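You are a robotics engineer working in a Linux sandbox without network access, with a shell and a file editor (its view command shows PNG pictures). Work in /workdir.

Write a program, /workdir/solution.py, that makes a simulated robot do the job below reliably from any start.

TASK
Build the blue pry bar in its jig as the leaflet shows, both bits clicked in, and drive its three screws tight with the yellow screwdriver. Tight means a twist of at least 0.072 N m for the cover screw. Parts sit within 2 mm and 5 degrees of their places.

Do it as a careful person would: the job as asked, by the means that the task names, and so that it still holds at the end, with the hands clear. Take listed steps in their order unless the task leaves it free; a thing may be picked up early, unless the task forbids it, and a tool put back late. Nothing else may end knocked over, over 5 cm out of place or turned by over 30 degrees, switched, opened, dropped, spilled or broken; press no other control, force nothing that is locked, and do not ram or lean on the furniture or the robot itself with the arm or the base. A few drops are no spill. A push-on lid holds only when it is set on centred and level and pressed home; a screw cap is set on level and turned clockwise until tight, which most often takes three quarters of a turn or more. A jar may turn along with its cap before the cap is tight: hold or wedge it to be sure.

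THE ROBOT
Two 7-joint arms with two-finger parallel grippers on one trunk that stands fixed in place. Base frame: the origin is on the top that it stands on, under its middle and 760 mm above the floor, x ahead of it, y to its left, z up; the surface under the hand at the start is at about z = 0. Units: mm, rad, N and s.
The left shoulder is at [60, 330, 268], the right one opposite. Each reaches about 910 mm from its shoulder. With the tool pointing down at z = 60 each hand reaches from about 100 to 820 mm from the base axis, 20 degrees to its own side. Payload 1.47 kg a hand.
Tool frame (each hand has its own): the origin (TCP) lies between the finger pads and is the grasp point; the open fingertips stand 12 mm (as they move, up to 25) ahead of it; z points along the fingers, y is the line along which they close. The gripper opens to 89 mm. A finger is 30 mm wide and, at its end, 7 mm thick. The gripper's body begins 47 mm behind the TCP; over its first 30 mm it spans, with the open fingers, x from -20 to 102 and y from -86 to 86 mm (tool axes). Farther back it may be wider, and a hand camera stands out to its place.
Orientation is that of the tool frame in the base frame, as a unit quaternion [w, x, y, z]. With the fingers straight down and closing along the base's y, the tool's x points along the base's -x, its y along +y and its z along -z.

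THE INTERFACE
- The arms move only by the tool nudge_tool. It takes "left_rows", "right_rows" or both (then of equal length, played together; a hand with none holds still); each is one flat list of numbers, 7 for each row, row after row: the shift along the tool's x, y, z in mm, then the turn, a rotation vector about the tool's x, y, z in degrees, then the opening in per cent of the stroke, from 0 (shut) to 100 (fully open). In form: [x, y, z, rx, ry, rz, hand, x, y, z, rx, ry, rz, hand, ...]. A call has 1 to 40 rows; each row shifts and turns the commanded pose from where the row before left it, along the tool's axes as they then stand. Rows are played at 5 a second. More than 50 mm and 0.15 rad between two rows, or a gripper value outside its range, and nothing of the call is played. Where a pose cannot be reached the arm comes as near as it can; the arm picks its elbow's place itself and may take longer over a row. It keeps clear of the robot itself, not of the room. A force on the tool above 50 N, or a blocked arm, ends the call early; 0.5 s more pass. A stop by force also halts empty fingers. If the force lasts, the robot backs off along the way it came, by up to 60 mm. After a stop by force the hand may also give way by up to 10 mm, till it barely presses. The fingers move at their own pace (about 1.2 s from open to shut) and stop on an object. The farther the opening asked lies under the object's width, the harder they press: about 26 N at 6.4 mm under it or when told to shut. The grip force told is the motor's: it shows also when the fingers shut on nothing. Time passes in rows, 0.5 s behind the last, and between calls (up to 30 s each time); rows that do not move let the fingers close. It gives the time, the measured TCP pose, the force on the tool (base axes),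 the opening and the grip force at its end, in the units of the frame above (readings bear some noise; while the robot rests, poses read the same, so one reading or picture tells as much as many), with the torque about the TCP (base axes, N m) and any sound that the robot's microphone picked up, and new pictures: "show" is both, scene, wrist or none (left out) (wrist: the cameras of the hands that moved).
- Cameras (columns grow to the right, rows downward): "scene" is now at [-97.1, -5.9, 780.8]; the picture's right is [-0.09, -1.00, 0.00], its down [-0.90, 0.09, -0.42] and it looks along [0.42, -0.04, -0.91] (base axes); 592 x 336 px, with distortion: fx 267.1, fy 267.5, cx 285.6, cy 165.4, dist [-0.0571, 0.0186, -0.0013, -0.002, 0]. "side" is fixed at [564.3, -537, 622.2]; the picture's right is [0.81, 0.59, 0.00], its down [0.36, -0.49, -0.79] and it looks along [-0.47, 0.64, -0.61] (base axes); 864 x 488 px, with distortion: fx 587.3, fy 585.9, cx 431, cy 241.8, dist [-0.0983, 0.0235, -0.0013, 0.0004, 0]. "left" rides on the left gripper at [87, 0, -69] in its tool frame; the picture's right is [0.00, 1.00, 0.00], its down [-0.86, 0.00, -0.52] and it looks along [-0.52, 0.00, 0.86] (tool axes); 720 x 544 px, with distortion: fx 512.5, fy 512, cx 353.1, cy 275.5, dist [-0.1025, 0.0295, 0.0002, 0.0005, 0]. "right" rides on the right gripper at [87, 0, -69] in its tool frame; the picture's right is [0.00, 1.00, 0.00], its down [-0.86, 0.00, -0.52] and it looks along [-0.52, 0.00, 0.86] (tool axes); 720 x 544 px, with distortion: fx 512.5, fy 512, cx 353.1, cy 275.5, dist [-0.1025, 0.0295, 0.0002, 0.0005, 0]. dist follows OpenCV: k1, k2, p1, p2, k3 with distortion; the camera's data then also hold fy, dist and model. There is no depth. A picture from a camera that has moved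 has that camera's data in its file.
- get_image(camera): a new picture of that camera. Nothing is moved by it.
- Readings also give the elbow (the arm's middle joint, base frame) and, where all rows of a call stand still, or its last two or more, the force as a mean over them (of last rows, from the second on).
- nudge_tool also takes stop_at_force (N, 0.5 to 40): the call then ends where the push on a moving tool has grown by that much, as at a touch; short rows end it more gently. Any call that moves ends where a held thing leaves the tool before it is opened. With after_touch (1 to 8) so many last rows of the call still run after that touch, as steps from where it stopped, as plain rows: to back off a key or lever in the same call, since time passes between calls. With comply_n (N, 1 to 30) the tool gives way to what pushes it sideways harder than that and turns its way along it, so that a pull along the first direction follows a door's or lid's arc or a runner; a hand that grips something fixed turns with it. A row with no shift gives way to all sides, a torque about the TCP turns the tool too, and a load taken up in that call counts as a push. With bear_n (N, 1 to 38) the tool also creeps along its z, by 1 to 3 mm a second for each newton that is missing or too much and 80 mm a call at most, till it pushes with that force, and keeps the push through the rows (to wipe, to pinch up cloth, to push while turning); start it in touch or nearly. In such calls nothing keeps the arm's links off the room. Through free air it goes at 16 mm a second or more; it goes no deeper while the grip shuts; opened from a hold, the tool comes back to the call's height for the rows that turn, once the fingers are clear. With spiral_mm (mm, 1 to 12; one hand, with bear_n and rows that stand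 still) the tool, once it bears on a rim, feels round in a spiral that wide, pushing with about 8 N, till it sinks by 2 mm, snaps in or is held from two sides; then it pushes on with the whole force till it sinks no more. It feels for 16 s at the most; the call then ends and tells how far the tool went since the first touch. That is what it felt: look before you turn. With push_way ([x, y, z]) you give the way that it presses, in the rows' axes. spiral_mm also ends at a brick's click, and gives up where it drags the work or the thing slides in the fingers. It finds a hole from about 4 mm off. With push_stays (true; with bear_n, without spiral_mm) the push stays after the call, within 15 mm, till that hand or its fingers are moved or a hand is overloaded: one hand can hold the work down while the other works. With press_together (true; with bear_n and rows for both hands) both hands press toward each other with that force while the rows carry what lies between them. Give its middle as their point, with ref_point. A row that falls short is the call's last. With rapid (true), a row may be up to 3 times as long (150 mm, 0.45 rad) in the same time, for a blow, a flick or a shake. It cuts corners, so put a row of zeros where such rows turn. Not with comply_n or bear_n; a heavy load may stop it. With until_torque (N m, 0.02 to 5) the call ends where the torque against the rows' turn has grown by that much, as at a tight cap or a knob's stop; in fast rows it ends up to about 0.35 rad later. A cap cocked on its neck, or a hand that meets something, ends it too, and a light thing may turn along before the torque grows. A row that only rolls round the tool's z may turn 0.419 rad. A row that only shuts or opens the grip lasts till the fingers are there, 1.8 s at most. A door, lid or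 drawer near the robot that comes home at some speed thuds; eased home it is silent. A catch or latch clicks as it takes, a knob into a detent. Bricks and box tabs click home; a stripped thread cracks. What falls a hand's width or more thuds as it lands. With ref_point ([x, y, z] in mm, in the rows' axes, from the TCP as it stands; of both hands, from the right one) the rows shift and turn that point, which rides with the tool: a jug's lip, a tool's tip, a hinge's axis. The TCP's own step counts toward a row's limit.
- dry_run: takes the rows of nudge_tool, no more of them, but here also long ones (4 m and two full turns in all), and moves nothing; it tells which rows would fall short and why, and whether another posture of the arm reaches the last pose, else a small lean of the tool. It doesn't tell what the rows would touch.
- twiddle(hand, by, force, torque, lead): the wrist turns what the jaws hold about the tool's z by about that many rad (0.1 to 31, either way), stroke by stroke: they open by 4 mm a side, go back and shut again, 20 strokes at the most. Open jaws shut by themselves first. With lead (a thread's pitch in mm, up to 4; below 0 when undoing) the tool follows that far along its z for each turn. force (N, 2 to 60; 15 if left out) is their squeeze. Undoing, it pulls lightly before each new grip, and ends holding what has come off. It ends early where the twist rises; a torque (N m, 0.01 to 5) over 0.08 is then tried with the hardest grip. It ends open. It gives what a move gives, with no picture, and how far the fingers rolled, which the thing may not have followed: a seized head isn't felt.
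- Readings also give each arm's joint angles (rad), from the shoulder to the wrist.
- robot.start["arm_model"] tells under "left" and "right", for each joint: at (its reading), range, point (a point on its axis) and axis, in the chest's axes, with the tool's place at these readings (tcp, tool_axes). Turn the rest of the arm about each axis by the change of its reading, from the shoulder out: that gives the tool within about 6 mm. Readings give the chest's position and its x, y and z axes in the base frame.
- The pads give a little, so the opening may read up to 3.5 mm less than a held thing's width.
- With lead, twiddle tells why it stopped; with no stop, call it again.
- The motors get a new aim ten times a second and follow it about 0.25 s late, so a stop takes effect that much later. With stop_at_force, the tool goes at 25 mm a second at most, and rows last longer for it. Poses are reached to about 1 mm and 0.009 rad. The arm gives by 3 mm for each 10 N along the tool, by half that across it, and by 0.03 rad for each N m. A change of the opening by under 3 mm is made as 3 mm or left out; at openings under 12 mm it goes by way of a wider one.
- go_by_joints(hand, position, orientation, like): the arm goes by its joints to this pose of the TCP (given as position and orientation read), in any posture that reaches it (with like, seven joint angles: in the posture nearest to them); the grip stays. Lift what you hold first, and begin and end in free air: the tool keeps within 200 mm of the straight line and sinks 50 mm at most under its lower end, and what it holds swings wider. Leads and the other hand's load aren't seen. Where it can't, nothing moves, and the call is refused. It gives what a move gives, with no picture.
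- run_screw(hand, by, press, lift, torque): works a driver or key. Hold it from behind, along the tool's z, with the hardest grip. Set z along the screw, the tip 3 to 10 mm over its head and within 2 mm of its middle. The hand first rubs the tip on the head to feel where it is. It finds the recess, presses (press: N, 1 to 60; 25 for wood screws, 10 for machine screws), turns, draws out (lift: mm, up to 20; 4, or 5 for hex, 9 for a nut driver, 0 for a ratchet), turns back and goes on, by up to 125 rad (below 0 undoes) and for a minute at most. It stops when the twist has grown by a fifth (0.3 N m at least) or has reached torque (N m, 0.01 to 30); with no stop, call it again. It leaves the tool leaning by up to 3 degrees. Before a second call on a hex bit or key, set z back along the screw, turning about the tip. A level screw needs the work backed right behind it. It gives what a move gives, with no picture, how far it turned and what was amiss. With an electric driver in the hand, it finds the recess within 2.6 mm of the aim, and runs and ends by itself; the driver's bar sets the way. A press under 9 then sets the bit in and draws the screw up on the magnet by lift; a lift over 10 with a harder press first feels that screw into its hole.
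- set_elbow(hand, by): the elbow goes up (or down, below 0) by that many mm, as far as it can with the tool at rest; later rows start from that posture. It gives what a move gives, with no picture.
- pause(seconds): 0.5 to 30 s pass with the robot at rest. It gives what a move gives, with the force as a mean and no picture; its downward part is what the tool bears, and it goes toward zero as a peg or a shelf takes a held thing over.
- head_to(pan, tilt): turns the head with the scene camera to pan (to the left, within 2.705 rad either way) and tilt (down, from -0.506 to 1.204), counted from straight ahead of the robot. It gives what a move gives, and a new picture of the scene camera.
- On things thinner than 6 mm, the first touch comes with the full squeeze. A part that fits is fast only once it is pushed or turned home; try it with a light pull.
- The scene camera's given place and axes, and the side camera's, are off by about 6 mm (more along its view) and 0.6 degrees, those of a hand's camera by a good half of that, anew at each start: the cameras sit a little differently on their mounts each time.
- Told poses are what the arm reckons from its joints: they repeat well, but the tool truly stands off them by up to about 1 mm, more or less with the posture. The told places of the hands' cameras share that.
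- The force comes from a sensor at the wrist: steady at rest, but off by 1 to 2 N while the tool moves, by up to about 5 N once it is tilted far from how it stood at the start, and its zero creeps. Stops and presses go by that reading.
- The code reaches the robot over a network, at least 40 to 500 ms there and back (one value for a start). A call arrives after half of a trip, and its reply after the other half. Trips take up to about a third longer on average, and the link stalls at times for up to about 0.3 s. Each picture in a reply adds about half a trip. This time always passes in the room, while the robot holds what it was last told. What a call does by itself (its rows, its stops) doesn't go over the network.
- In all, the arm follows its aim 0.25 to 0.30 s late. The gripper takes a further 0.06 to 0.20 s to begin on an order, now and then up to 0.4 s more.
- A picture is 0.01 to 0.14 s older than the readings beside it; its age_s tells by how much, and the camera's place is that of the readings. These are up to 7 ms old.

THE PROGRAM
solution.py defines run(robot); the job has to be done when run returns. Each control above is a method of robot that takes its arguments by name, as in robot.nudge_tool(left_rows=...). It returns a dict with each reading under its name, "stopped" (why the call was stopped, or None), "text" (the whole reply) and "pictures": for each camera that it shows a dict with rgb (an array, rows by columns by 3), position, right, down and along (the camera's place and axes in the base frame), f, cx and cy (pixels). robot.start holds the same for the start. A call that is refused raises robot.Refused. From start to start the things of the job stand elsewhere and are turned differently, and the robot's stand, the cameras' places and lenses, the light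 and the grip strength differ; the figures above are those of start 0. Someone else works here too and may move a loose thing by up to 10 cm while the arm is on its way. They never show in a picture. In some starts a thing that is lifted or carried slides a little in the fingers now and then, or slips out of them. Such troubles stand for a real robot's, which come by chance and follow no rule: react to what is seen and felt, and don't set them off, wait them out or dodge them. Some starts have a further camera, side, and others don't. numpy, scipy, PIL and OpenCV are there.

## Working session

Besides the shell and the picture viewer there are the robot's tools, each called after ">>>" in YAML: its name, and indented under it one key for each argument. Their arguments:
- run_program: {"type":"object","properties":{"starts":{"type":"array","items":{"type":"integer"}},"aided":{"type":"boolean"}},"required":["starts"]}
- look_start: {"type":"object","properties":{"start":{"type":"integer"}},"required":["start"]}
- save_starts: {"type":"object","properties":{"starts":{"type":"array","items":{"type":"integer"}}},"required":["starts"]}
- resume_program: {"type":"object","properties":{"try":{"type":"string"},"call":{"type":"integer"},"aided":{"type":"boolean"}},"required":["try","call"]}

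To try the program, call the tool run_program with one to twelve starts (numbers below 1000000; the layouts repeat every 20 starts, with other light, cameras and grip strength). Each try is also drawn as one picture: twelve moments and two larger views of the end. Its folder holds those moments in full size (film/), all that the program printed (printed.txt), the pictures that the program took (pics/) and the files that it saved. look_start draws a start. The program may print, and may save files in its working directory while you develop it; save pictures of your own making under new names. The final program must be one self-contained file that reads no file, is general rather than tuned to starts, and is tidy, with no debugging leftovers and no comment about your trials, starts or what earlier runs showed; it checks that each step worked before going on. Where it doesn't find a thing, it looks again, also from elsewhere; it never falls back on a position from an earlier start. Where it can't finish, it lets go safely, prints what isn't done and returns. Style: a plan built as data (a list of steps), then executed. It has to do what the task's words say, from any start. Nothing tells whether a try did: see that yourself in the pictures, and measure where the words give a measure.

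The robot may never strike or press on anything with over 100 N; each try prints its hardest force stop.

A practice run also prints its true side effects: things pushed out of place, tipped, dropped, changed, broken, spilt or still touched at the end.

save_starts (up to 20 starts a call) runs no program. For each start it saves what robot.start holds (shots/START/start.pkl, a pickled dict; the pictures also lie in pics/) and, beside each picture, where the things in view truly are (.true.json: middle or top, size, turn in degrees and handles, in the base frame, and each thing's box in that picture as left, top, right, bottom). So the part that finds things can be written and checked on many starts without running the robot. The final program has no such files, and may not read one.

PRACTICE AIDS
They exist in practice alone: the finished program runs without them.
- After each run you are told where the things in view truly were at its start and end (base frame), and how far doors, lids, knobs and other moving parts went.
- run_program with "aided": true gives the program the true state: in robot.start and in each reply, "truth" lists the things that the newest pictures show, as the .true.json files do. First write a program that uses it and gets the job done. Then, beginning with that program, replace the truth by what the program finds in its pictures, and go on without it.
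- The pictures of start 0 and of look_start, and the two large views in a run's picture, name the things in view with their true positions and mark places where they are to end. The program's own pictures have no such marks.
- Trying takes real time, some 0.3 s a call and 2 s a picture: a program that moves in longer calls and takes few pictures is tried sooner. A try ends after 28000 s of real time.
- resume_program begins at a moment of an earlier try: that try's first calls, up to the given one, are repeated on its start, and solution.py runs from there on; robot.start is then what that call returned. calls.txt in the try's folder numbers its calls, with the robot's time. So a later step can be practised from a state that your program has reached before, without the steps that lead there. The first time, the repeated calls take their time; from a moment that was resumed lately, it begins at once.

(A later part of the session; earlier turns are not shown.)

```bash
cd /workdir; sed -n 1,480p dev/m_job.py
```

```text
# ---------------------------------------------------------------- the job

class Part:
    """How a part is handled.

    seat: its pose in the bar's frame; onto: the parts that it is lined up with; hold: where along it and how high
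    the fingertips go; span: where along it they may go; width: what they grip; drop: how far over its seat it is
    let go; lead: how far over its seat it may first touch; rests: the heights at which a small part lies on the
    bench, on the board or in its holder.
    """

    def __init__(self, kind, seat, onto, hold, span, width, drop, lead, rests=()):
        self.kind, self.shape, self.seat, self.onto = kind, SHAPES[kind], seat, onto
        self.hold, self.span, self.width, self.drop, self.lead, self.rests = hold, span, width, drop, lead, rests

    def grasp(self, yaw):
        return pose((self.hold[0], 0, self.hold[1] + finger_reach(self.width)), pointing_down(yaw))


PLATES = ('back plate', 'core', 'cover plate')
BIT = ((-3, -3.8), (-9, 4), 7.3, .8, 1.5, (3.2, 11.2, 19.2))
SCREW = ((0, 10.5), (-9, 10), 8.8)
PARTS = {
    'back plate': Part('back plate', flat(0, 0, 0), (), (0, -3), (-20, 29), 22, 0., 7.5),
    'core': Part('core', flat(0, 0, 4), PLATES[:1], (8, -2), (-20, 29), 22, 2., 11.3),
    'red bit': Part('red bit', flat(POCKETS[0], 0, 13), ('core',), *BIT),
    'green bit': Part('green bit', flat(POCKETS[1], 0, 13, 180), ('core',), *BIT),
    'cover plate': Part('cover plate', flat(0, 0, 10), PLATES[:2], (0, -2.3), (-20, 29), 22, 2.3, 5.3),
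    'clip': Part('clip', flat(PINS[0], 0, 13), PLATES, (14, .8), (6, 37), 11.6, 0., 2.6, (0, 8, 16)),
    'rear screw': Part('screw', flat(SCREW_HOLES[0], 0, 5), ('cover plate', 'clip'), *SCREW, 1.5, 9.5, (0, 10)),
    'middle screw': Part('screw', flat(SCREW_HOLES[1], 0, 5), PLATES[1:], *SCREW, 1., 8, (0, 10)),
    'front screw': Part('screw', flat(SCREW_HOLES[2], 0, 5), PLATES[1:], *SCREW, 1., 8, (0, 10)),
}
BAR = pose((-13.4, 0, 22))
CLICK_DEPTH, BIT_AIM = 4.6, -.25
PECKS = [(0, 0), (0, 0), (1.1, 0), (-1.1, 0), (0, 1), (0, -1), (2.2, 0), (-2.2, 0)]
BENCH = (60, 420, -560, 380)
STATIONS = [(-45, 325), (45, 330), (128, 450)]
LEVELS = {'jig': [0], 'screwdriver': [15.5], 'screw': [16, 25]}
CARRY, TRAVEL, HIGH = 82., 105., 390.
DRIVER_GRASPS = {'left': pose((84, 0, 14), pointing_down(0)), 'right': pose((42, 0, 14), pointing_down(0)),
                 'butt': pose((30, 0, 0), rot('y', 90) @ rot('z', 180))}
DRIVER_WIDTH, DRIVER_HEIGHT = 31., 240.
MEETING = np.array([270., 0., 190.])
TWIST = .12


def at_height(T, z):
    return raised(T, z - T[2, 3])


def levelled(T):
    return flat(*T[:3, 3], bearing(T[:3, 0]))


def around(T, reach):
    return (T[0, 3] - reach, T[0, 3] + reach, T[1, 3] - reach, T[1, 3] + reach)


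def apart(A, B):
    return float(norm((A - B)[:2, 3]))


def from_jig(jig, points):
    """How far these points lie from the jig's foot, seen from above."""
    return norm((abs(carry(inv(jig), points)[..., :2]) - (110, 33)).clip(0))


def driver_outline(T):
    """Points along the lying screwdriver, and the room that it and the fingers at its neck need there."""
    return [(carry(T, (x, 0, 0)), 22 if x < 65 else 34 if x < 105 else 9) for x in range(0, 205, 10)]


def need(condition, trouble):
    if not condition:
        raise Trouble(trouble)


class Job:
    def __init__(self, robot):
        self.left, self.right = Hand(robot, 'left'), Hand(robot, 'right')
        self.robot, self.hand = robot, None
        self.surveyed, self.surveys, self.emptied = [], 0, {}
        self.jig, self.built, self.slid = None, {}, np.zeros(3)
        self.tried, self.missed, self.turned, self.driver_home = [], [], {}, None
        self.board, self.earlier, self.doubts = None, [], Counter()

    # ---- hands

    def free_hands(self):
        return [hand for hand in (self.left, self.right) if not hand.load]

    def other(self, hand):
        return self.left if hand is self.right else self.right

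    def swing_by(self, hand, stations):
        """Rises and swings round the shoulder, elbow up."""
        if hand.aim[2, 3] < HIGH - 90:
            inward = unit((hand.shoulder - hand.aim[:3, 3]) * (1, 1, 0)) * max(0, hand.radius(hand.aim[:3, 3]) - 540)
            hand.go(at_height(hand.aim, max(hand.aim[2, 3], CARRY)), at_height(pose(inward) @ hand.aim, HIGH - 60))
        for way, radius in stations:
            hand.swing_to(hand.station(way, radius, HIGH))

    def park(self, hand):
        """Takes the hand out of the other's way; with the screwdriver in it, it stays low over the bench."""
        if hand is self.hand:
            self.hand = None
        if hand.load and not hand.parked:
            hand.go(at_height(hand.aim, DRIVER_HEIGHT), hand.station(30, 310, DRIVER_HEIGHT), step=30)
        elif not hand.parked:
            way = hand.side * bearing(hand.aim[:3, 3] - hand.shoulder)
            self.swing_by(hand, [s for s in STATIONS if s[0] > way - 30])
        hand.parked = True

    def use(self, hand):
        """Parks the other hand and brings this one over the bench."""
        if hand is not self.hand:
            self.park(self.other(hand))
            if not hand.load:
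                self.swing_by(hand, STATIONS[hand.parked::-1])
            self.hand, hand.parked = hand, False

    def travel(self, T, height=TRAVEL):
        """Poses that lead to T over everything on the bench."""
        aim = self.hand.aim
        return at_height(aim, max(aim[2, 3], height)), at_height(T, max(T[2, 3], height)), T

    def beside(self, T, by):
        """T shifted along the line of its fingers, to the side where the arm has more room."""
        return max((T @ pose((0, y, 0)) for y in (-by, by)), key=self.hand.room)

    # ---- looking

    def survey(self, places=None):
        """Pictures of the whole bench, from these places or from other ones each time."""
        hand = self.hand
        x, y = [(290, -40), (290, -40), (260, 10), (305, -10), (270, -65)][self.surveys % 5]
        self.surveys += 1
        hand.opening = 0 if hand.load else STROKE
        places = places or [pose((x, y + dy * hand.side, 320), pointing_down(180, 25)) for dy in (225, 40, -145)]
        if hand.aim[2, 3] < DRIVER_HEIGHT:
            hand.go(at_height(hand.aim, DRIVER_HEIGHT if hand.load else 200))
        hand.swing_to(places[0])
        self.surveyed, self.emptied = [hand.look(T) for T in places], {}
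        for view in self.surveyed if hand.load else ():
            view.blinds.append((SHAPES[hand.load], view.tool @ hand.held))
        return self.surveyed

    def check_camera(self, name):
        """Measures how the hand's camera is mounted and how it shows colours."""
        hand = getattr(self, name)
        self.use(hand)
        views = self.survey()
        mount, share = calibrate(views)
        dbg('calibrated', hand.name, share, inv(MOUNT) @ mount)
        need(share > .4, f'the {name} camera does not show its fingers')
        hand.mount, hand.tint = mount, tint_of(views)
        for view in views:
            view.camera, view.tint = view.tool @ hand.mount, hand.tint
        self.left.leaflet = self.right.leaflet = find_leaflet(views)
        dbg('leaflet', hand.leaflet)

    def note_bench(self):
        """Keeps pictures of the bench, against which a small thing shows once it has fallen."""
        self.use(self.right)
        self.earlier.insert(0, self.survey() if self.built else self.overview())

    def overview(self):
        self.use(self.hand or self.right)
        return self.surveyed or self.survey()

    def assembly(self, without=None):
        """The jig with all that is in it, as one shape."""
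        shape = Shape()
        shape.spots = SHAPES['jig'].spots
        shape.add(SHAPES['jig'], np.eye(4))
        for name, T in self.built.items():
            if name != without:
                shape.add(PARTS[name].shape, T)
            if name in ('core', 'cover plate'):
                shape.spots = [(colour, carry(T, spots)) for colour, spots in SHAPES[name].spots] + shape.spots[-1:]
        return shape

    def sighted(self, kind, views, area=BENCH):
        """Where a loose thing of this kind may be, as (score, pose); what several pictures show comes first."""
        levels = LEVELS.get(kind, [6, 18, 34])
        area = (area[0], min(area[1], self.right.leaflet - 5), *area[2:])
        if kind == 'screw':
            found = [find_heads(view, area, levels) for view in views]
        else:
            shape = self.assembly() if kind == 'jig' else SHAPES[kind]
            found = [find_shape(view, shape, area, levels) for view in views]
        placed = [T for name, seat in self.built.items() if PARTS[name].kind == kind
                  for T in (self.jig @ seat, self.emptied.get(name, self.jig @ seat))]
        ranked = [(score + sum(max([s * np.exp(-(norm((U - T)[:3, 3]) / 7) ** 2) for s, U in others], default=0)
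                               for others in found), T)
                  for score, T in sum(found, []) if all(apart(T, P) > 14 for P in placed)]
        return distinct(sorted(((score / 2, T) for score, T in ranked), key=lambda f: -f[0]), 6, 14)

    def sight(self, kind):
        """As sighted, in the survey; where that shows nothing clearly, the other hand looks as well."""
        found = self.sighted(kind, self.overview())
        if not found or found[0][0] < .5:
            self.use(self.other(self.hand))
            found = sorted(found + self.sighted(kind, self.survey()), key=lambda f: -f[0])
        dbg(kind, 'survey', *sum(found[:4], ()))
        need(found and found[0][0] > .2, f'the {kind} is not in sight')
        return found

    def find_jig(self):
        views = self.overview()
        found = self.sighted('jig', views)
        if self.jig is not None:
            found = sorted(found + [settle(view, self.assembly(), self.jig) for view in views], key=lambda f: -f[0])
        dbg('jig', *sum(found[:2], ()))
        need(found and found[0][0] > .5, 'the jig is not in sight')
        self.jig = at_height(levelled(found[0][1]), 0)

    def see_jig(self, views, others=()):
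        """Measures the jig again near its last place."""
        whole = self.assembly()
        T = views[-1].search(whole, self.jig, offsets((5, .7), (5, .7), None, None, None, (2, .5)), 2, others)[0]
        T, share = refine(views, whole, at_height(levelled(T), 0), (3, 3, 1.5, .2, .2, 2), others)
        dbg('  jig', share, T)
        need(share > .35, 'the jig is not where it was')
        self.jig = T

    # ---- making room

    def seat(self, name):
        """Where the part is to go, by the parts that it is lined up with."""
        part = PARTS[name]
        seats = [self.built[n] @ inv(PARTS[n].seat) @ part.seat for n in part.onto] or [BAR @ part.seat]
        return self.jig @ flat(*np.mean(seats, 0)[:2, 3], (BAR @ part.seat)[2, 3], bearing(np.mean(seats, 0)[:3, 0]))

    def ways(self, name, T, jig):
        """Each way to take the part at T and set it in: (mm to spare, hand, its pose, the grasp in its frame)."""
        part = PARTS[name]
        sources = [flat(*T[:3, 3], yaw) for yaw in (0, 90, 180, 270)] if part.kind == 'screw' else [levelled(T)]
        return [(hand.room(S @ grasp, jig @ BAR @ part.seat @ grasp), hand, S, grasp)
                for hand in (self.left, self.right) for S in sources for grasp in map(part.grasp, (0, 180))]

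    def obstacles(self, with_driver):
        """Points on the bench that the jig must keep away from, and by how much."""
        views = self.overview()
        things = [(p, 8) for p in carry(find_board(views, BENCH)[1], SHAPES['board'].edges[:, :3])]
        things += [(T[:3, 3], 22) for score, T in self.sighted('screw', views) if score > .6]
        things += [((self.right.leaflet, y, 0), 25) for y in range(BENCH[2], BENCH[3], 10)]
        for _, T in self.sighted('screwdriver', views)[:with_driver]:
            things += driver_outline(T)
        points, margins = map(np.array, zip(*things))
        clear = from_jig(self.jig, points) > 0
        return points[clear], margins[clear]

    def free_shift(self, spare, obstacles):
        """The shortest slide of the jig that leaves the arms some room and brings it no nearer to anything."""
        points, margins = obstacles
        least = np.minimum(margins, from_jig(self.jig, points) - 2)
        for shift in sorted(offsets((120, 4), (120, 4), None, None, None, None)[:, :3], key=norm):
            if spare(pose(shift) @ self.jig, 5) and all((from_jig(pose(t * shift) @ self.jig, points) >= least).all()
                                                        for t in (1, .75, .5, .25)):
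                return shift

    def make_room(self, name=None, T=None):
        """Slides the jig, if need be, to where the screws and this part can be brought over their seats."""
        at_source = name and max(hand.room(S @ grasp) for _, hand, S, grasp in self.ways(name, T, self.jig))

        def spare(jig, margin):
            holes = carry(jig @ BAR, [(x, 0, 0) for x in SCREW_HOLES])
            nearest = min(norm((holes - centre)[:, :2]).min() - radius for centre, radius in
                          ((self.right.shoulder, 165), (self.left.shoulder, 220), (np.zeros(3), 135)))
            return nearest > margin and (not name or max(w[0] for w in self.ways(name, T, jig)) > min(margin / 2, at_source - 1))

        for _ in range(4):
            if spare(self.jig, 0):
                return
            obstacles = self.obstacles(True)
            shift = self.free_shift(spare, obstacles)
            dbg('shift', shift)
            if shift is None:
                need(self.free_shift(spare, self.obstacles(False)) is not None, 'there is no room to work at the jig')
                self.set_driver_aside()
            else:
                self.slide_jig(shift, obstacles[0])
        raise Trouble('the jig does not come to where there is room')

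    def slide_jig(self, shift, points):
        """Grips the jig across its foot and slides it along the bench."""
        def merit(way):
            hand, x, lean, grasp = way
            ends = [T @ grasp for T in (self.jig, pose(shift) @ self.jig)]
            beside = np.vstack([carry(T, [(dx, y, 18) for dx in (-12, 12) for y in (-48, 48)]) for T in ends])
            clear = norm(beside[:, None, :2] - points[:, :2]).min()
            return min(hand.room(*ends), 20) + min(clear, 25) - .1 * abs(x) - .2 * lean + 3 * (hand is self.hand)

        hand, _, _, grasp = max(((hand, x, lean, pose((x, 0, 5 + .26 * lean), pointing_down(yaw, lean)) @ pose((0, 0, -finger_reach(66))))
                                 for hand in self.free_hands() for x in (-92, -50, 0, 50, 92)
                                 for lean in (0, 20) for yaw in (0, 180)), key=merit)
        self.use(hand)
        dbg('slide', hand.name, grasp, hand.room(self.jig @ grasp))
        hand.opening = STROKE
        self.see_jig([hand.look(*self.travel(raised(self.jig @ grasp, 70)))])
        goal = levelled(self.jig) @ grasp
        hand.opening = 80
        hand.go(raised(goal, 25))
        need(hand.feel(goal, 5, 2) < 3, 'a finger met something beside the jig')
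        hand.grip(0)
        need(abs(hand.gap - 65) < 4, 'the fingers missed the jig')
        start = hand.at
        hand.go(raised(hand.aim, 3.5), step=1.8)
        short = hand.feel(pose(shift) @ hand.aim, 20, 2.5)
        dbg('  slid', short, hand.force, hand.gap, hand.reply['stopped'])
        hand.go(at_height(hand.aim, start[2, 3] + .5), step=1.8)
        moved_by = (hand.at - start)[:3, 3] * (1, 1, 0)
        self.jig, self.slid = pose(moved_by) @ self.jig, self.slid + moved_by
        hand.grip(80)
        hand.go(raised(hand.aim, 25), step=8)
        hand.opening = STROKE
        self.see_jig([hand.look(raised(hand.aim, 45))])
        need(short < max(10, norm(shift) / 2), 'the jig met something')

    def slide_jig_back(self):
        """Undoes the jig's slide where that was long or took it to the screwdriver's place."""
        in_the_way = self.driver_home is not None and any(from_jig(self.jig, p) < room - 4
                                                          for p, room in driver_outline(self.driver_home))
        if norm(self.slid) > (12 if in_the_way else 35):
            self.slide_jig(-self.slid, self.obstacles(not self.right.load)[0])

    # ---- parts

    def choose(self, name, T):
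        """The way to handle the part that has room, sees the bar, clears the jig and has not failed yet."""
        def merit(way):
            room, hand, S, grasp = way
            inward = -(PARTS[name].seat @ grasp)[0, 0] * PARTS[name].seat[0, 3] / 10
            tips = carry(S @ grasp, [(x, y, 25) for x in (-15, 15) for y in (-17, 17)])
            twist = abs(hand.twist(self.seat(name) @ grasp))
            return (min(room, 25) + 8 * (hand is self.hand) + inward + 2 * min(from_jig(self.jig, tips).min(), 6)
                    - twist / 20 - 9 * self.failures(name, hand, S @ grasp))

        _, hand, S, grasp = max(self.ways(name, T, self.jig), key=merit)
        self.use(hand)
        return S, grasp

    def likeliest(self, kind, found):
        """The best of these (score, pose), counting less what has led to nothing; it is noted as such until it is confirmed."""
        T = max(found, key=lambda f: f[0] * .5 ** sum(k == kind and apart(U, f[1]) < 12 for k, U in self.missed))[1]
        self.missed.append((kind, T))
        return T

    def failures(self, name, hand, G):
        return sum(n == name and h is hand and apart(G, U) < 25 and angle(U[:3, 0], G[:3, 0]) < 15 for n, h, U in self.tried)

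    def locate(self, name):
        """Finds the part and looks at it closely from two sides; gives its pose and the grasp in its frame."""
        part = PARTS[name]
        round_ = part.kind == 'screw'
        T = self.likeliest(part.kind, self.sight(part.kind))
        for _ in range(3):
            self.make_room(name, T)
            aimed, grasp = self.choose(name, T)
            hand = self.hand
            dbg('  hand', hand.name, heading((aimed @ grasp)[:3, :3]), hand.room(aimed @ grasp, self.seat(name) @ grasp))
            hand.opening = STROKE
            over = at_height(aimed @ grasp @ pose((10 if part.width > 20 else -30, 0, 0)), TRAVEL)
            first = hand.look(*self.travel(self.beside(over, 40)))
            found = self.sighted(part.kind, [first], around(T, 110 if part.width > 20 else 60))
            dbg('  first', *sum(found[:2], ()))
            need(found and found[0][0] > .3, f'the {name} is not where it was')
            T = max(found, key=lambda f: f[0] * (1.5 if round_ and apart(f[1], aimed) < 16 else 1))[1]
            T = pose(T[:3, 3], aimed[:3, :3]) if round_ else T
            if apart(T, aimed) < 20 and angle(T[:3, 0], aimed[:3, 0]) < 20:
                break
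        self.tried.append((name, hand, T @ grasp))
        hand.opening = part.width + 20
        second = hand.look(raised(levelled(T) @ grasp, 35))
        sight = unit(first.camera[:3, 3] - T[:3, 3])
        shape, sigma = (SHAPES['head'], (3, 3, 3, .01, .01, .01)) if round_ else (part.shape, (3, 3, 3, 1, 3 if part.width > 20 else .01, 3))
        T, share = max((refine([first, second], shape, pose(sight * d) @ T, sigma) for d in steps(20, 2)), key=lambda t: t[1])
        dbg('  second', share, T)
        need(share > .35, f'the {name} is not where it was')
        self.missed.pop()
        rest = min(part.rests, key=lambda z: abs(z - T[2, 3]), default=np.inf)
        if abs(rest - T[2, 3]) < 3.2:
            sight = second.camera[:3, 3] - T[:3, 3]
            T = refine([first, second], shape, pose(sight * (rest - T[2, 3]) / sight[2]) @ T, (3, 3, .25, *sigma[3:]))[0]
            dbg('  rests', T)
        return (levelled(T) if angle(T[:3, 2], UP) < 2.5 else T), grasp

    def pick_up(self, name, T, goal, width, margin):
        """Comes down over the thing at T, grips it and lifts it a little. A screw's tube is wider than its head."""
        hand = self.hand
        hand.opening = width + margin
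        hand.go(goal @ pose((0, 0, -16)))
        short = hand.feel(goal, 4)
        need(short < 3.5, f'a finger met something at the {name}')
        held = inv(hand.at) @ T
        hand.grip(0)
        if width == SCREW[2] and hand.gap > width + .15:
            hand.grip(width + margin)
            hand.go(raised(hand.at, 1.5))
            held = inv(hand.at) @ T
            hand.grip(0)
        dbg('  gripped', short, hand.gap, hand.force, hand.at)
        need(abs(hand.gap - width) < max(2.2, width / 8), f'the fingers missed the {name}')
        held[1, 3] = (inv(goal) @ T)[1, 3]
        hand.load, hand.held, hand.source = name, held, T
        hand.go(raised(hand.aim, 15), step=5)

    def see_held(self, view):
        """Measures how the part sits in the fingers."""
        hand, part = self.hand, PARTS[self.hand.load]
        need(abs(hand.gap - part.width) < 2.2, f'the {hand.load} has left the fingers')
        if 'bit' in part.kind:
            shift, share = band_shift(view, part.kind.split()[0], view.tool @ hand.held)
            T = view.tool @ hand.held @ pose((shift, 0, 0))
        else:
            sigma = (3, .5, .5, .5, 1, 1) if part.width > 20 else (3, .5, .3, .5, .5, .01 if part.kind == 'screw' else 1)
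            T = view.search(part.shape, view.tool @ hand.held, offsets((8, .3), (.6, .3), None, None, None, None), 1)[0]
            T, share = refine([view], part.shape, T, sigma, reaches=(3, 2, 2))
        dbg('  held', share, inv(hand.held) @ inv(view.tool) @ T, hand.gap)
        need(share > (.15 if 'bit' in part.kind else .3), f'the {hand.load} has turned in the fingers')
        hand.held = inv(view.tool) @ T

    def set_in(self, name):
        """Lowers the part into its seat; where it meets a rim, looks again and tries a little to the side."""
        part, hand = PARTS[name], self.hand
        drift = np.zeros(3)
        hand.go(*self.travel(raised(self.seat(name) @ inv(hand.held), 30), CARRY), step=30)
        for x, y in PECKS:
            view = hand.look(raised(self.seat(name) @ inv(hand.held), part.lead + 16))
            self.see_held(view)
            self.see_jig([view], [(part.shape, view.tool @ hand.held)])
            goal = pose(-drift) @ self.seat(name) @ pose((x + BIT_AIM * ('bit' in name), y, 0)) @ inv(hand.held)
            hand.go(raised(goal, part.lead + 3))
            dbg('  hover off', inv(raised(goal, part.lead + 3)) @ hand.at)
            short = hand.feel(raised(goal, part.drop - .5), 3.5)
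            dbg('  short', short, hand.force, hand.reply['stopped'], inv(goal) @ hand.at)
            if short < (4 if part.kind == 'screw' else 1.9):
                hand.let_go(8)
                hand.go(raised(hand.aim, 20), step=7)
                return
            drift = (hand.at - goal)[:3, 3] * (.8, .8, 0)
            early = (hand.at - goal)[2, 3] - part.lead
            if part.kind == 'screw' and abs(early) < 3.5:
                hand.held = hand.held @ pose((0, 0, -early))
        raise Trouble(f'the {name} does not go into its seat')

    def grasp_at(self, name, T):
        """The part's grasp at T that has room and needs the least turn from where the hand is."""
        hand = self.hand
        return max((T @ PARTS[name].grasp(yaw) for yaw in (0, 180)), key=lambda G: hand.room(G) - angle(G[:3, 0], hand.aim[:3, 0]))

    def over(self, name):
        """A pose from which the hand's camera sees the part's seat well."""
        return at_height(self.grasp_at(name, self.seat(name)) @ pose((0 if PARTS[name].width > 20 else -25, 0, 0)), TRAVEL - 10)

    def seated(self, name):
        """Looks from two sides whether the part sits where it should, and if so notes its place."""
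        part, hand, over = PARTS[name], self.hand, self.over(name)
        hand.opening = STROKE
        views = [hand.look(*self.travel(self.beside(over, 45), CARRY)), hand.look(over)]
        self.see_jig(views, [(part.shape, self.seat(name))])
        rest = [(self.assembly(), self.jig)]
        sigma = (1.5, 1.5, 2, .01, .01, .01) if part.kind == 'screw' else (1.5, 1.5, 2, 1, 1, 2)
        T, share = max((refine(views, part.shape, raised(self.seat(name), dz), sigma, rest) for dz in (0, 2, 4)), key=lambda t: t[1])
        off, colour = inv(self.seat(name)) @ T, colour_score(views[1], part.shape, T)
        dbg('  placed', share, colour, off, inv(self.jig @ BAR @ part.seat) @ T)
        if (share > .3 and colour > .45 and norm(off[:2, 3]) < 1.9 and abs(off[2, 3]) < (3.5 if part.width < 10 else 1.8)
                and norm(turn_of(off[:3, :3])) < 5):
            self.built[name] = at_height(levelled(inv(self.jig) @ T), (BAR @ part.seat)[2, 3])
        return name in self.built

    def fit(self, name):
        """Takes the part from where it lies ready or, after a mishap or two vain looks, from wherever it is."""
        part = PARTS[name]
        self.doubts[name] += 1
        if self.doubts[name] < 3:
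```

```bash
cd /workdir; sed -n 481,971p dev/m_job.py
```

```text
            T, grasp = self.locate(name)
            self.doubts[name] = 2
            self.pick_up(name, T, raised(T @ grasp, 2.7 * (name == 'back plate' and abs(T[2, 3] - 16) > 1.5)), part.width, 10)
            self.emptied[name] = T
        else:
            self.use(max(self.ways(name, self.seat(name), self.jig), key=lambda w: min(w[0], 20) + 5 * (w[1] is self.hand))[1])
            if self.seated(name):
                return
            self.retrieve(name)
        self.set_in(name)
        need(self.seated(name), f'the {name} is not in its seat')

    def bit_offset(self, name):
        """How far the bit lies toward its tip from the middle of its pocket, by its band and the pocket's dots."""
        self.hand.opening = STROKE
        view = self.hand.look(*self.travel(self.over(name), CARRY))
        self.see_jig([view])
        colour, seat = name.split()[0], self.seat(name)
        return (colour_middle(view, colour, seat @ pose((-3.05, 0, 3.2)), 6, (-1, 0, 1))
                - colour_middle(view, colour, seat @ pose((0, 0, -3)), 4.5, (-8.3, -7.6, -6.9, 6.9, 7.6, 8.3)))

    def shift_bit(self, name, by):
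        """Takes the bit where it lies on its pocket and sets it down so much nearer its tip."""
        part, hand, seat = PARTS[name], self.hand, self.seat(name)
        goal = raised(self.grasp_at(name, seat), part.drop)
        hand.opening = part.width + 10
        hand.go(raised(goal, 25), raised(goal, 8))
        need(hand.feel(raised(goal, -1), 3.5) < 3.5, f'a finger met something at the {name}')
        hand.grip(0)
        dbg('  regrip', hand.gap, inv(goal) @ hand.at)
        start = hand.at
        if hand.gap > 3:
            hand.land(pose(by * seat[:3, 0]) @ hand.at, np.zeros(3), .3)
        dbg('  shifted', by, hand.gap, (hand.at - start)[:3, 3] @ seat[:3, :3])
        hand.let_go(8)
        hand.go(raised(hand.aim, 20), step=7)

    def press_bit(self, name):
        """Presses on the bit with the shut fingertips; says whether it clicked."""
        hand = self.hand
        top = self.seat(name) @ pose((-2, 0, 3.2 + finger_reach(0)))
        goal = pose(top[:3, 3], self.grasp_at(name, top)[:3, :3])
        hand.opening = 0
        hand.go(raised(goal, 25))
        hand.grip(0)
        hand.go(raised(goal, 4))
        for force in (15, 26):
            hand.feel(raised(goal, -CLICK_DEPTH - 2 - .4 * force), force)
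            clicked = 'snap' in hand.reply['text']
            dbg('  press', hand.force, inv(goal) @ hand.at, hand.reply['stopped'], clicked)
            if clicked:
                break
        hand.go(raised(goal, 25), step=8)
        return clicked

    def click(self, name):
        """Centres the bit on its pocket and presses it home."""
        for _ in range(4):
            off = self.bit_offset(name) - BIT_AIM
            dbg('  offset', off)
            if -.8 < off < .55:
                break
            self.shift_bit(name, -off)
        if not self.press_bit(name):
            self.shift_bit(name, -1.2)
            need(self.press_bit(name), f'the {name} does not click in')
        self.built[name] = inv(self.jig) @ raised(self.seat(name), -CLICK_DEPTH)

    # ---- things that have fallen

    def neighbours(self, name, views, T):
        """The other loose things around T, as (shape, pose)."""
        kinds = {part.kind for other, part in PARTS.items() if other not in (name, *self.built)} | {'screwdriver'} - {name}
        reach = {kind: 90 + LOOSE[kind].length / 2 for kind in sorted(kinds)}
        return [(SHAPES[kind], U) for kind in reach
                for score, U in self.sighted(kind, views, around(T, reach[kind]))[:3 if kind == 'screw' else 1] if score > .7]

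    def ground(self, things=(), T=None):
        """The jig, the board and these things, less any at T."""
        return Ground([(self.assembly(), self.jig), (SHAPES['board'], self.board)]
                      + [(shape, U) for shape, U in things if norm((T - U)[:3, 3]) > 9])

    def fits_seat(self, name, hand, held):
        """The part's pose in this hand if the arm can bring it to its seat so, else None."""
        turns = (0, 180) if PARTS[name].kind == 'screw' else (0,)
        held = max((held @ flat(0, 0, 0, a) for a in turns), key=lambda H: hand.room(self.seat(name) @ inv(H)))
        return held if hand.room(self.seat(name) @ inv(held)) > 0 else None

    def best_grip(self, name, T, ground, looked=None):
        """The hand and the grip that are surest and lead to the seat soonest; looked is the tool's pose for the last picture."""
        part = PARTS.get(name)
        shape = LOOSE[part.kind if part else name]
        ranked = []
        for grip in grips(shape, T, part, ground):
            held = inv(grip.tool) @ grip.thing
            off = abs((held @ shape.middle)[0, 3])
            worth = (3 * min(grip.bite, 2.5) + grip.margin / 2 - angle(grip.tool[:3, 2], -UP) / 10 - 6 * off / (20 + shape.length / 4)
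                     + 12 * (grip.usual or part is not None and second_grasp(part, held, grip.width) is not None))
            ranked.append((worth, grip, held))

        def merit(way):
            hand, (worth, grip, held) = way
            room = hand.room(grip.tool, raised(grip.tool, 50))
            seen = looked is not None and hand is self.hand and angle(looked[:3, 1], grip.tool[:3, 1]) < 25
            return (worth + min(room, 0) * 9 + min(room, 20) / 5 + (hand is self.hand) + 2 * seen - 7 * self.failures(name, hand, grip.tool)
                    - 10 * (grip.usual and self.fits_seat(name, hand, held) is None))

        ways = [(hand, way) for hand in self.free_hands() for way in ranked]
        hand, (worth, grip, _) = max(ways, key=merit, default=(None, (0, None, None)))
        dbg('  grip', len(ranked), hand and hand.name, worth, *(grip[1:] if grip else ()))
        return hand, grip

    def look_closely(self, shape, T, yaw):
        """Three pictures of the thing at T, with the hand turned alike for all."""
        hand, small = self.hand, shape.length < 60
        over = pose((*carry(T, shape.middle[:3, 3])[:2], TRAVEL - 10 if small else 160), pointing_down(yaw))
        sides = [over @ pose((x if small else 10, y, 0)) for x in (-45, 0) for y in (-40, 40)]
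        hand.opening = STROKE
        places = sorted(sides, key=lambda P: hand.room(P) < 5)[:2] + [over]
        return [hand.look(*self.travel(P, CARRY)) for P in places if hand.room(P) > -10]

    def trace(self, name):
        """Finds the thing however it lies and brings a hand over it; gives the way to grip it."""
        kind = PARTS[name].kind if name in PARTS else name
        shape = LOOSE[kind]
        if kind == 'screw':
            self.use(self.right)
            for view, earlier in zip(self.survey([view.tool for view in self.earlier[0]]), self.earlier[0]):
                view.cache['new'] = changes(view, earlier).clip(.1)
        views, self.surveyed = self.overview(), []
        self.board = find_board(views, BENCH)[1]
        found = rummage(views, shape, (BENCH[0], self.right.leaflet - 12, *BENCH[2:]), self.ground())
        dbg(kind, 'rummaged', *sum(found[:4], ()))
        T = self.likeliest(kind, [(score * (T[0, 3] < self.right.leaflet - 12), T) for score, T in found])
        things, looked = self.neighbours(name, views, T), None
        for _ in range(4):
            hand, grip = self.best_grip(name, T, self.ground(things, T), looked)
            if looked is not None and grip and hand is self.hand and angle(looked[:3, 1], grip.tool[:3, 1]) < 25:
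                self.missed.pop()
                return grip
            hand, yaw = (hand, heading(grip.tool[:3, :3])) if grip else max(
                ((hand, yaw) for hand in self.free_hands() for yaw in range(0, 360, 45)),
                key=lambda w: min(w[0].room(pose((*T[:2, 3], CARRY), pointing_down(w[1]))), 30)
                - 30 * (looked is not None and angle(looked[:3, 1], pointing_down(w[1])[:, 1]) < 60))
            self.use(hand)
            views = self.look_closely(shape, T, yaw)
            need(views, f'the {name} lies out of reach')
            looked = views[-1].tool
            self.board, self.jig = (adjusted(views, *thing) for thing in ((SHAPES['board'], self.board), (self.assembly(), self.jig)))
            found = rummage(views, shape, around(T @ shape.middle, shape.length / 2 + 12), self.ground(things, T))
            dbg('  close', *sum(found[:3], ()))
            score, T = found[0]
            if score < .2:
                self.doubts[name], self.earlier = 1, self.earlier[::-1]
                raise Trouble(f'the {name} is not in sight')
        raise Trouble(f'the {name} lies where the fingers cannot take it')

    def put_aside(self):
        """Lays the part that the working hand holds on the board, as nearly level as the hand can tilt it."""
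        hand = self.hand
        shape = LOOSE[PARTS[hand.load].kind]
        along = (hand.held @ shape.middle)[:3, 0]
        up = unit(np.cross(along, np.cross((.02, 0, -1), along))) if shape.round else hand.held[:3, 2]
        tilted = pose(R=FLIP @ turn(unit(np.cross(up, -UP)) * min(angle(up, -UP), 24 + 12 * max(0, up[0]))))
        M = tilted @ hand.held @ shape.middle
        y, rest = (-21, 16) if hand.load in PLATES else (-4, 8)
        z = max(rest - carry(tilted @ hand.held, shape.points)[:, 2].min(),
                8 - carry(tilted, fingers(hand.gap + 8).corners)[:, 2].min())
        goals = [levelled(at_height(self.board, 0)) @ flat(-6, y, z, a - bearing(M[:3, 0])) @ pose(M[:3, 3] * (-1, -1, 0)) @ tilted
                 for a in (0, 180)]
        self.lay_down(max(goals, key=hand.room) @ hand.held)

    def retrieve(self, name):
        """Gets a part that lies anyhow into a hand as its seat needs it, by way of the other hand or of the board."""
        part = PARTS[name]
        for _ in range(4):
            grip = self.trace(name)
            self.tried.append((name, self.hand, grip.tool))
            try:
                self.pick_up(name, grip.thing, grip.tool, grip.width, grip.margin)
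            finally:
                self.hand.source = None
            grasp = second_grasp(part, self.hand.held, grip.width)
            if grasp is not None:
                def room(G):
                    fits = self.fits_seat(name, self.other(self.hand), inv(G)) is not None
                    return min(self.meeting(self.hand, G)[0], 10) + 10 * fits
                self.hand_over(max((grasp @ flat(0, 0, 0, a) for a in (0, 180)), key=room), part.width, 8)
            held = self.fits_seat(name, self.hand, self.hand.held) if grip.usual or grasp is not None else None
            if held is not None:
                self.hand.held = held
                return
            self.put_aside()
        raise Trouble(f'the {name} does not come to lie the right way')

    # ---- handing over

    def meeting(self, giver, grasp):
        """The giver's pose at which both hands lean toward the thing, each from its own side."""
        K = giver.held @ grasp
        spread = angle(K[:3, 2], UP)
        poses = [pose(R=pointing_down(yaw * giver.side, -spread / 2) @ rot('z', -side))
                 for yaw in (80, 90, 100) for side in ([bearing(K[:3, 2])] if spread < 135 else (0, 180))]
        poses = [pose(MEETING - carry(G, K[:3, 3] / 2)) @ G for G in poses]
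        return max(((min(giver.room(G), self.other(giver).room(G @ K)), G) for G in poses), key=lambda m: m[0])

    def hand_over(self, grasp, width=DRIVER_WIDTH, margin=28):
        """Passes what the working hand holds to the other, which comes with its fingers so much wider."""
        giver, taker = self.hand, self.other(self.hand)
        room, offer = self.meeting(giver, grasp)
        dbg('meeting', giver.name, room, offer)
        clear = max(giver.aim[2, 3], 130)
        giver.go(at_height(giver.aim, clear), pose((*offer[:2, 3], clear), pointing_down(heading(offer[:3, :3]))), offer, step=30)
        goal = giver.at @ giver.held @ grasp
        try:
            self.swing_by(taker, STATIONS[1:2])
            taker.parked, taker.opening = False, width + margin
            taker.swing_to(pose((290, 210 * taker.side, 300), pointing_down(heading(goal[:3, :3]))))
            taker.go(goal @ pose((0, 0, -80)))
            thing = self.see_driver(giver, taker) if giver.load == 'screwdriver' else giver.at @ giver.held
            goal = thing @ grasp
            taker.go(goal @ pose((0, 0, -40)))
            need(taker.feel(goal, 3.5, 2) < 4, f'a finger met the {giver.load}')
            held = inv(taker.at) @ thing
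            taker.grip(0)
            dbg('  taken', taker.gap, taker.force)
            need(abs(taker.gap - width) < 1.5 + width / 8, f'the fingers missed the {giver.load}')
            held[1, 3] = 0
            taker.load, taker.held, taker.source = giver.load, held, giver.source
            self.hand = taker
        finally:
            free = self.other(self.hand)
            free.let_go(26)
            free.go(free.aim @ pose((0, 0, -80)), step=15)
            self.park(free)
        taker.go(pose((*taker.aim[:2, 3], DRIVER_HEIGHT), pointing_down(heading(taker.aim[:3, :3]))), step=20)

    def lay_down(self, T):
        """Lays what the working hand holds at T."""
        hand = self.hand
        goal = T @ inv(hand.held)
        hand.go(*self.travel(raised(goal, 14), 80 if hand.load == 'screwdriver' else CARRY), step=25)
        hand.feel(raised(goal, -2), 3.5)
        hand.let_go(14 if hand.load == 'screwdriver' else 8)
        hand.go(raised(hand.aim, 30), step=8)
        self.surveyed = []

    # ---- the screwdriver

    def driving(self):
        """Whether the right hand holds the screwdriver along its fingers."""
        return self.right.load == 'screwdriver' and self.right.held[2, 0] > .7

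    def lift_driver(self, hands):
        """Picks the screwdriver up from above, with the first of these hands that reaches it."""
        T = at_height(levelled(self.sight('screwdriver')[0][1]), 16)
        hand = next((h for h in hands if h.room(T @ DRIVER_GRASPS[h.name]) > 0), hands[-1])
        shape, grasp = SHAPES['screwdriver'], DRIVER_GRASPS[hand.name]
        self.use(hand)
        hand.opening = STROKE
        first = hand.look(*self.travel(self.beside(at_height(T @ pose((54, 0, 0), FLIP), 150), 30)))
        found = self.sighted('screwdriver', [first], around(T, 250))
        dbg('  first', *sum(found[:2], ()))
        need(found and found[0][0] > .2, 'the screwdriver is not where it was')
        hand.opening = 52
        second = hand.look(at_height(levelled(found[0][1]) @ pose((34, 0, 0), FLIP), 80))
        T, share = refine([first, second], shape, found[0][1], (3, 3, 3, .01, 3, 3))
        dbg('  second', share, T)
        need(share > .25, 'the screwdriver is not where it was')
        hand.go(raised(levelled(T) @ grasp, 50))
        self.surveyed = []
        self.pick_up('screwdriver', T, levelled(T) @ grasp, DRIVER_WIDTH, 14)
        if self.driver_home is None:
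            self.driver_home = T

    def set_driver_aside(self):
        """Lays the screwdriver on bare bench to the right of the work."""
        hand, grasp = self.right, DRIVER_GRASPS['right']
        self.use(hand)
        hand.opening = STROKE
        views = [hand.look(*self.travel(pose((280, y, 320), pointing_down(-90, 25)))) for y in (-300, -440, -580)]
        clearance = bare_bench(views, (100, 440, -640, -300))

        def room(T):
            return min(hand.room(T @ grasp) + 10, *(min(clearance(p), from_jig(self.jig, p)) - r for p, r in driver_outline(T)[:11]))

        place = max((flat(x, y, 16) for x in range(150, 220, 10) for y in range(-510, -380, 5)), key=room)
        dbg('aside', place, room(place))
        need(room(place) > 0, 'there is no place to lay the screwdriver aside')
        self.lift_driver([hand])
        self.lay_down(place)

    def see_driver(self, giver, taker):
        """The offered screwdriver's pose, as seen by the hand that has it across its fingers or is about to."""
        hand = taker if self.driving() else giver
        shape, view, T = SHAPES['screwdriver'], hand.look(), giver.at @ giver.held
        others = [(fingers(self.other(hand).gap), self.other(hand).at)]
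        start = view.search(shape, T, offsets((12, 1.5), (2, 1), (3, 1.5), None, (6, 1.5), None), 3, others)[0]
        T, share = max((refine([view], shape, T, (4, 1.5, 1.5, .01, 2, 1), others, (6, 4, 3, 2, 2), S) for S in (T, start)),
                       key=lambda t: t[1])
        dbg('  driver', share, inv(giver.at @ giver.held) @ T)
        need(share > .2, 'the screwdriver is not in the fingers')
        return T

    def pass_driver_back(self):
        """Hands the screwdriver from the right hand to the left, which grips it clear of the other's fingers."""
        self.use(self.right)
        fingertips = carry(inv(self.right.held), (0, 0, 25))[0]
        self.hand_over(pose((max(0, fingertips - 62), 0, 0)) @ DRIVER_GRASPS['left'])

    def take_driver(self):
        """Gets the screwdriver into the right hand, along its fingers, or back to its place there if it has crept."""
        if self.driving():
            tip = carry(self.right.held, (DRIVER_LENGTH, 0, 0))
            if tip[2] > 152 and norm(tip[:2]) < 18:
                return self.use(self.right)
            self.pass_driver_back()
        elif not self.left.load:
            self.lift_driver([self.left, self.right])
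        if self.hand is self.right:
            half_turn = pose(R=rot('x', 180))
            self.hand_over(half_turn @ DRIVER_GRASPS['left'])
            self.left.held = self.left.held @ half_turn
        self.hand_over(DRIVER_GRASPS['butt'])

    def note_tip(self, tip):
        """Takes the screwdriver to run from between the pads to this point of the tool frame."""
        axis = unit(tip)
        self.right.held = pose(tip - DRIVER_LENGTH * axis, turn(np.degrees(np.cross(UP, axis))) @ DRIVER_GRASPS['butt'][:3, :3].T)

    def sighting(self, point, tip, distance):
        """The right hand's pose at which its camera sees this point in line with the tip, so far behind it."""
        hand = self.right
        R = pointing_down(bearing(point - hand.shoulder))
        return pose(point - R @ (tip + distance * unit(tip - hand.mount[:3, 3])), R)

    def see_tip(self):
        """Where the screwdriver's point is in the tool frame, from its outline against the bare top of the jig."""
        hand = self.right
        tip = carry(hand.held, (DRIVER_LENGTH, 0, 0))
        for _ in range(3):
            over = self.sighting(carry(self.jig, (-18, 22, 16)), tip, 45)
            view = hand.look(*self.travel(over, over[2, 3]))
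            need(hand.gap > DRIVER_WIDTH - 6, 'the screwdriver has left the fingers')
            T = view.search(SHAPES['tip'], view.tool @ pose(tip * UP), offsets((28, .4), (4, .4), None, None, None, None), 1)[0]
            T, share = refine([view], SHAPES['tip'], T, (1, 1, .01, .01, .01, .01), reaches=(2, 2))
            dbg('  tip', share, (inv(view.tool) @ T)[:3, 3], tip)
            need(share > .4, "the screwdriver's point is not in sight")
            last, tip = tip, (inv(view.tool) @ T)[:3, 3]
            self.note_tip(tip)
            self.see_jig([view], [(SHAPES['screwdriver'], view.tool @ hand.held)])
            if norm(tip - last) < 5:
                break
        return tip

    def aim_at(self, name):
        """Brings the point over the screw: it goes along the camera's line of sight to the head, so a touch tells its depth."""
        hand, tip = self.right, self.see_tip()

        def before(distance):
            return self.sighting(carry(self.jig @ self.built[name], (0, 0, 15 - min(3, self.turned[name] / 8))), tip, distance)

        view = hand.look(before(20))
        self.see_jig([view], [(SHAPES['screwdriver'], view.tool @ hand.held)])
        hand.go(before(14))
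        hand.land(before(14), tip, .6)
        beyond = 26 - hand.feel(before(-26), 3.5)
        dbg('  touched', beyond, hand.force, carry(inv(hand.at) @ before(0), tip))
        need(hand.reply['stopped'], f'the screwdriver does not meet the {name}')
        tip = tip - beyond * unit(tip - hand.mount[:3, 3])
        self.note_tip(tip)
        hand.go(raised(before(0), 7))
        hand.land(raised(before(0), 7), tip, .7)

    def drive(self, name):
        """Turns the screw till the twist is reached, and aims afresh to feel that it holds."""
        hand, stops = self.right, 0
        self.turned.setdefault(name, 0)
        for _ in range(9):
            self.take_driver()
            self.aim_at(name)
            reply = self.robot.run_screw(hand='right', by=60, press=10, lift=4, torque=TWIST)
            hand.read(reply)
            hand.reset()
            dbg('  turned', reply['turned'], reply['stopped'], carry(hand.at @ hand.held, (DRIVER_LENGTH, 0, 0)), angle(hand.at[:3, 2], -UP), hand.gap)
            self.turned[name] += reply['turned']
            hand.go(raised(hand.aim, 22), step=6)
            hand.unwind()
            tight = 'twist has grown' in (reply['stopped'] or '')
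            stops = stops + 1 if tight and reply['turned'] < 1.5 else int(tight)
            if stops == (2 if self.turned[name] > 15 else 4):
                return
        raise Trouble(f'the {name} does not come tight')

    def return_driver(self):
        """Lays the screwdriver where it was found, and looks whether it lies there."""
        for _ in range(3 if self.driver_home is not None else 0):
            if self.driving():
                self.pass_driver_back()
            elif not self.left.load:
                off = inv(self.driver_home) @ self.sight('screwdriver')[0][1]
                dbg('  home', off)
                if norm(carry(off, (100, 0, 0))[:2] - (100, 0)) < 25 and abs(bearing(off[:3, 0])) < 15:
                    return
                self.lift_driver([self.left, self.right])
            self.lay_down(self.driver_home)
        need(self.driver_home is None, 'the screwdriver does not stay in its place')

    def clear_hands(self):
        for hand in (self.left, self.right):
            self.park(hand)

    # ---- after trouble

    def recover(self):
        """Puts down what is still held, unless it is the screwdriver ready for work, and finds the jig afresh."""
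        hand = self.hand
        if hand and hand.load:
            hand.grip(0)
        if hand and hand.load and hand.gap < 3:
            hand.load = None
        if hand and not hand.load:
            hand.let_go(8)
            hand.go(raised(hand.aim, 30), step=8)
        elif hand and hand.source is None:
            self.put_aside()
        elif hand and not self.driving() and hand.room(hand.source @ inv(hand.held)) > -15:
            self.doubts[hand.load] = 0
            self.lay_down(hand.source)
        self.surveyed = []
        if self.right.tint is not None:
            self.find_jig()


PLAN = [
    ('check the left camera', Job.check_camera, 'left'),
    ('check the right camera', Job.check_camera, 'right'),
    ('look over the bench', Job.note_bench),
    ('find the jig', Job.find_jig),
    ('make room at the jig', Job.make_room),
    ('lay the back plate in the jig', Job.fit, 'back plate'),
    ('set the core over the pins', Job.fit, 'core'),
    ('lay the red bit in the rear pocket', Job.fit, 'red bit'),
    ('click the red bit in', Job.click, 'red bit'),
    ('lay the green bit in the front pocket', Job.fit, 'green bit'),
    ('click the green bit in', Job.click, 'green bit'),
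    ('set the cover plate over the pins', Job.fit, 'cover plate'),
    ('set the clip on the rear pin', Job.fit, 'clip'),
    ('look over the bench again', Job.note_bench),
    ('set the rear screw in its hole', Job.fit, 'rear screw'),
    ('set the middle screw in its hole', Job.fit, 'middle screw'),
    ('set the front screw in its hole', Job.fit, 'front screw'),
    ('drive the rear screw tight', Job.drive, 'rear screw'),
    ('drive the middle screw tight', Job.drive, 'middle screw'),
    ('drive the front screw tight', Job.drive, 'front screw'),
]
TIDYING = [
    ('slide the jig back', Job.slide_jig_back),
    ('put the screwdriver back', Job.return_driver),
    ('take the hands clear', Job.clear_hands),
]
TRIES = 8


def carry_out(job, action, *args):
    """Tries a step a few times; gives what stood in its way, or None once it has worked."""
    trouble = None
    for _ in range(TRIES):
        try:
            if trouble:
                job.recover()
            action(job, *args)
            return None
        except (Trouble, job.robot.Refused) as error:
            trouble = error
            dbg('TROUBLE', error)
    return trouble


def run(robot):
    job, undone = Job(robot), []
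    for plan in (PLAN, TIDYING):
        for n, (what, *step) in enumerate(plan):
            trouble = carry_out(job, *step)
            if trouble:
                print(f'Could not {what}: {trouble}.')
                undone += [what] if plan is TIDYING else [later for later, *_ in plan[n:]]
                if plan is PLAN:
                    carry_out(job, Job.recover)
                    break
    print('Not done: ' + '; '.join(undone) + '.' if undone else 'The pry bar is built.')
```

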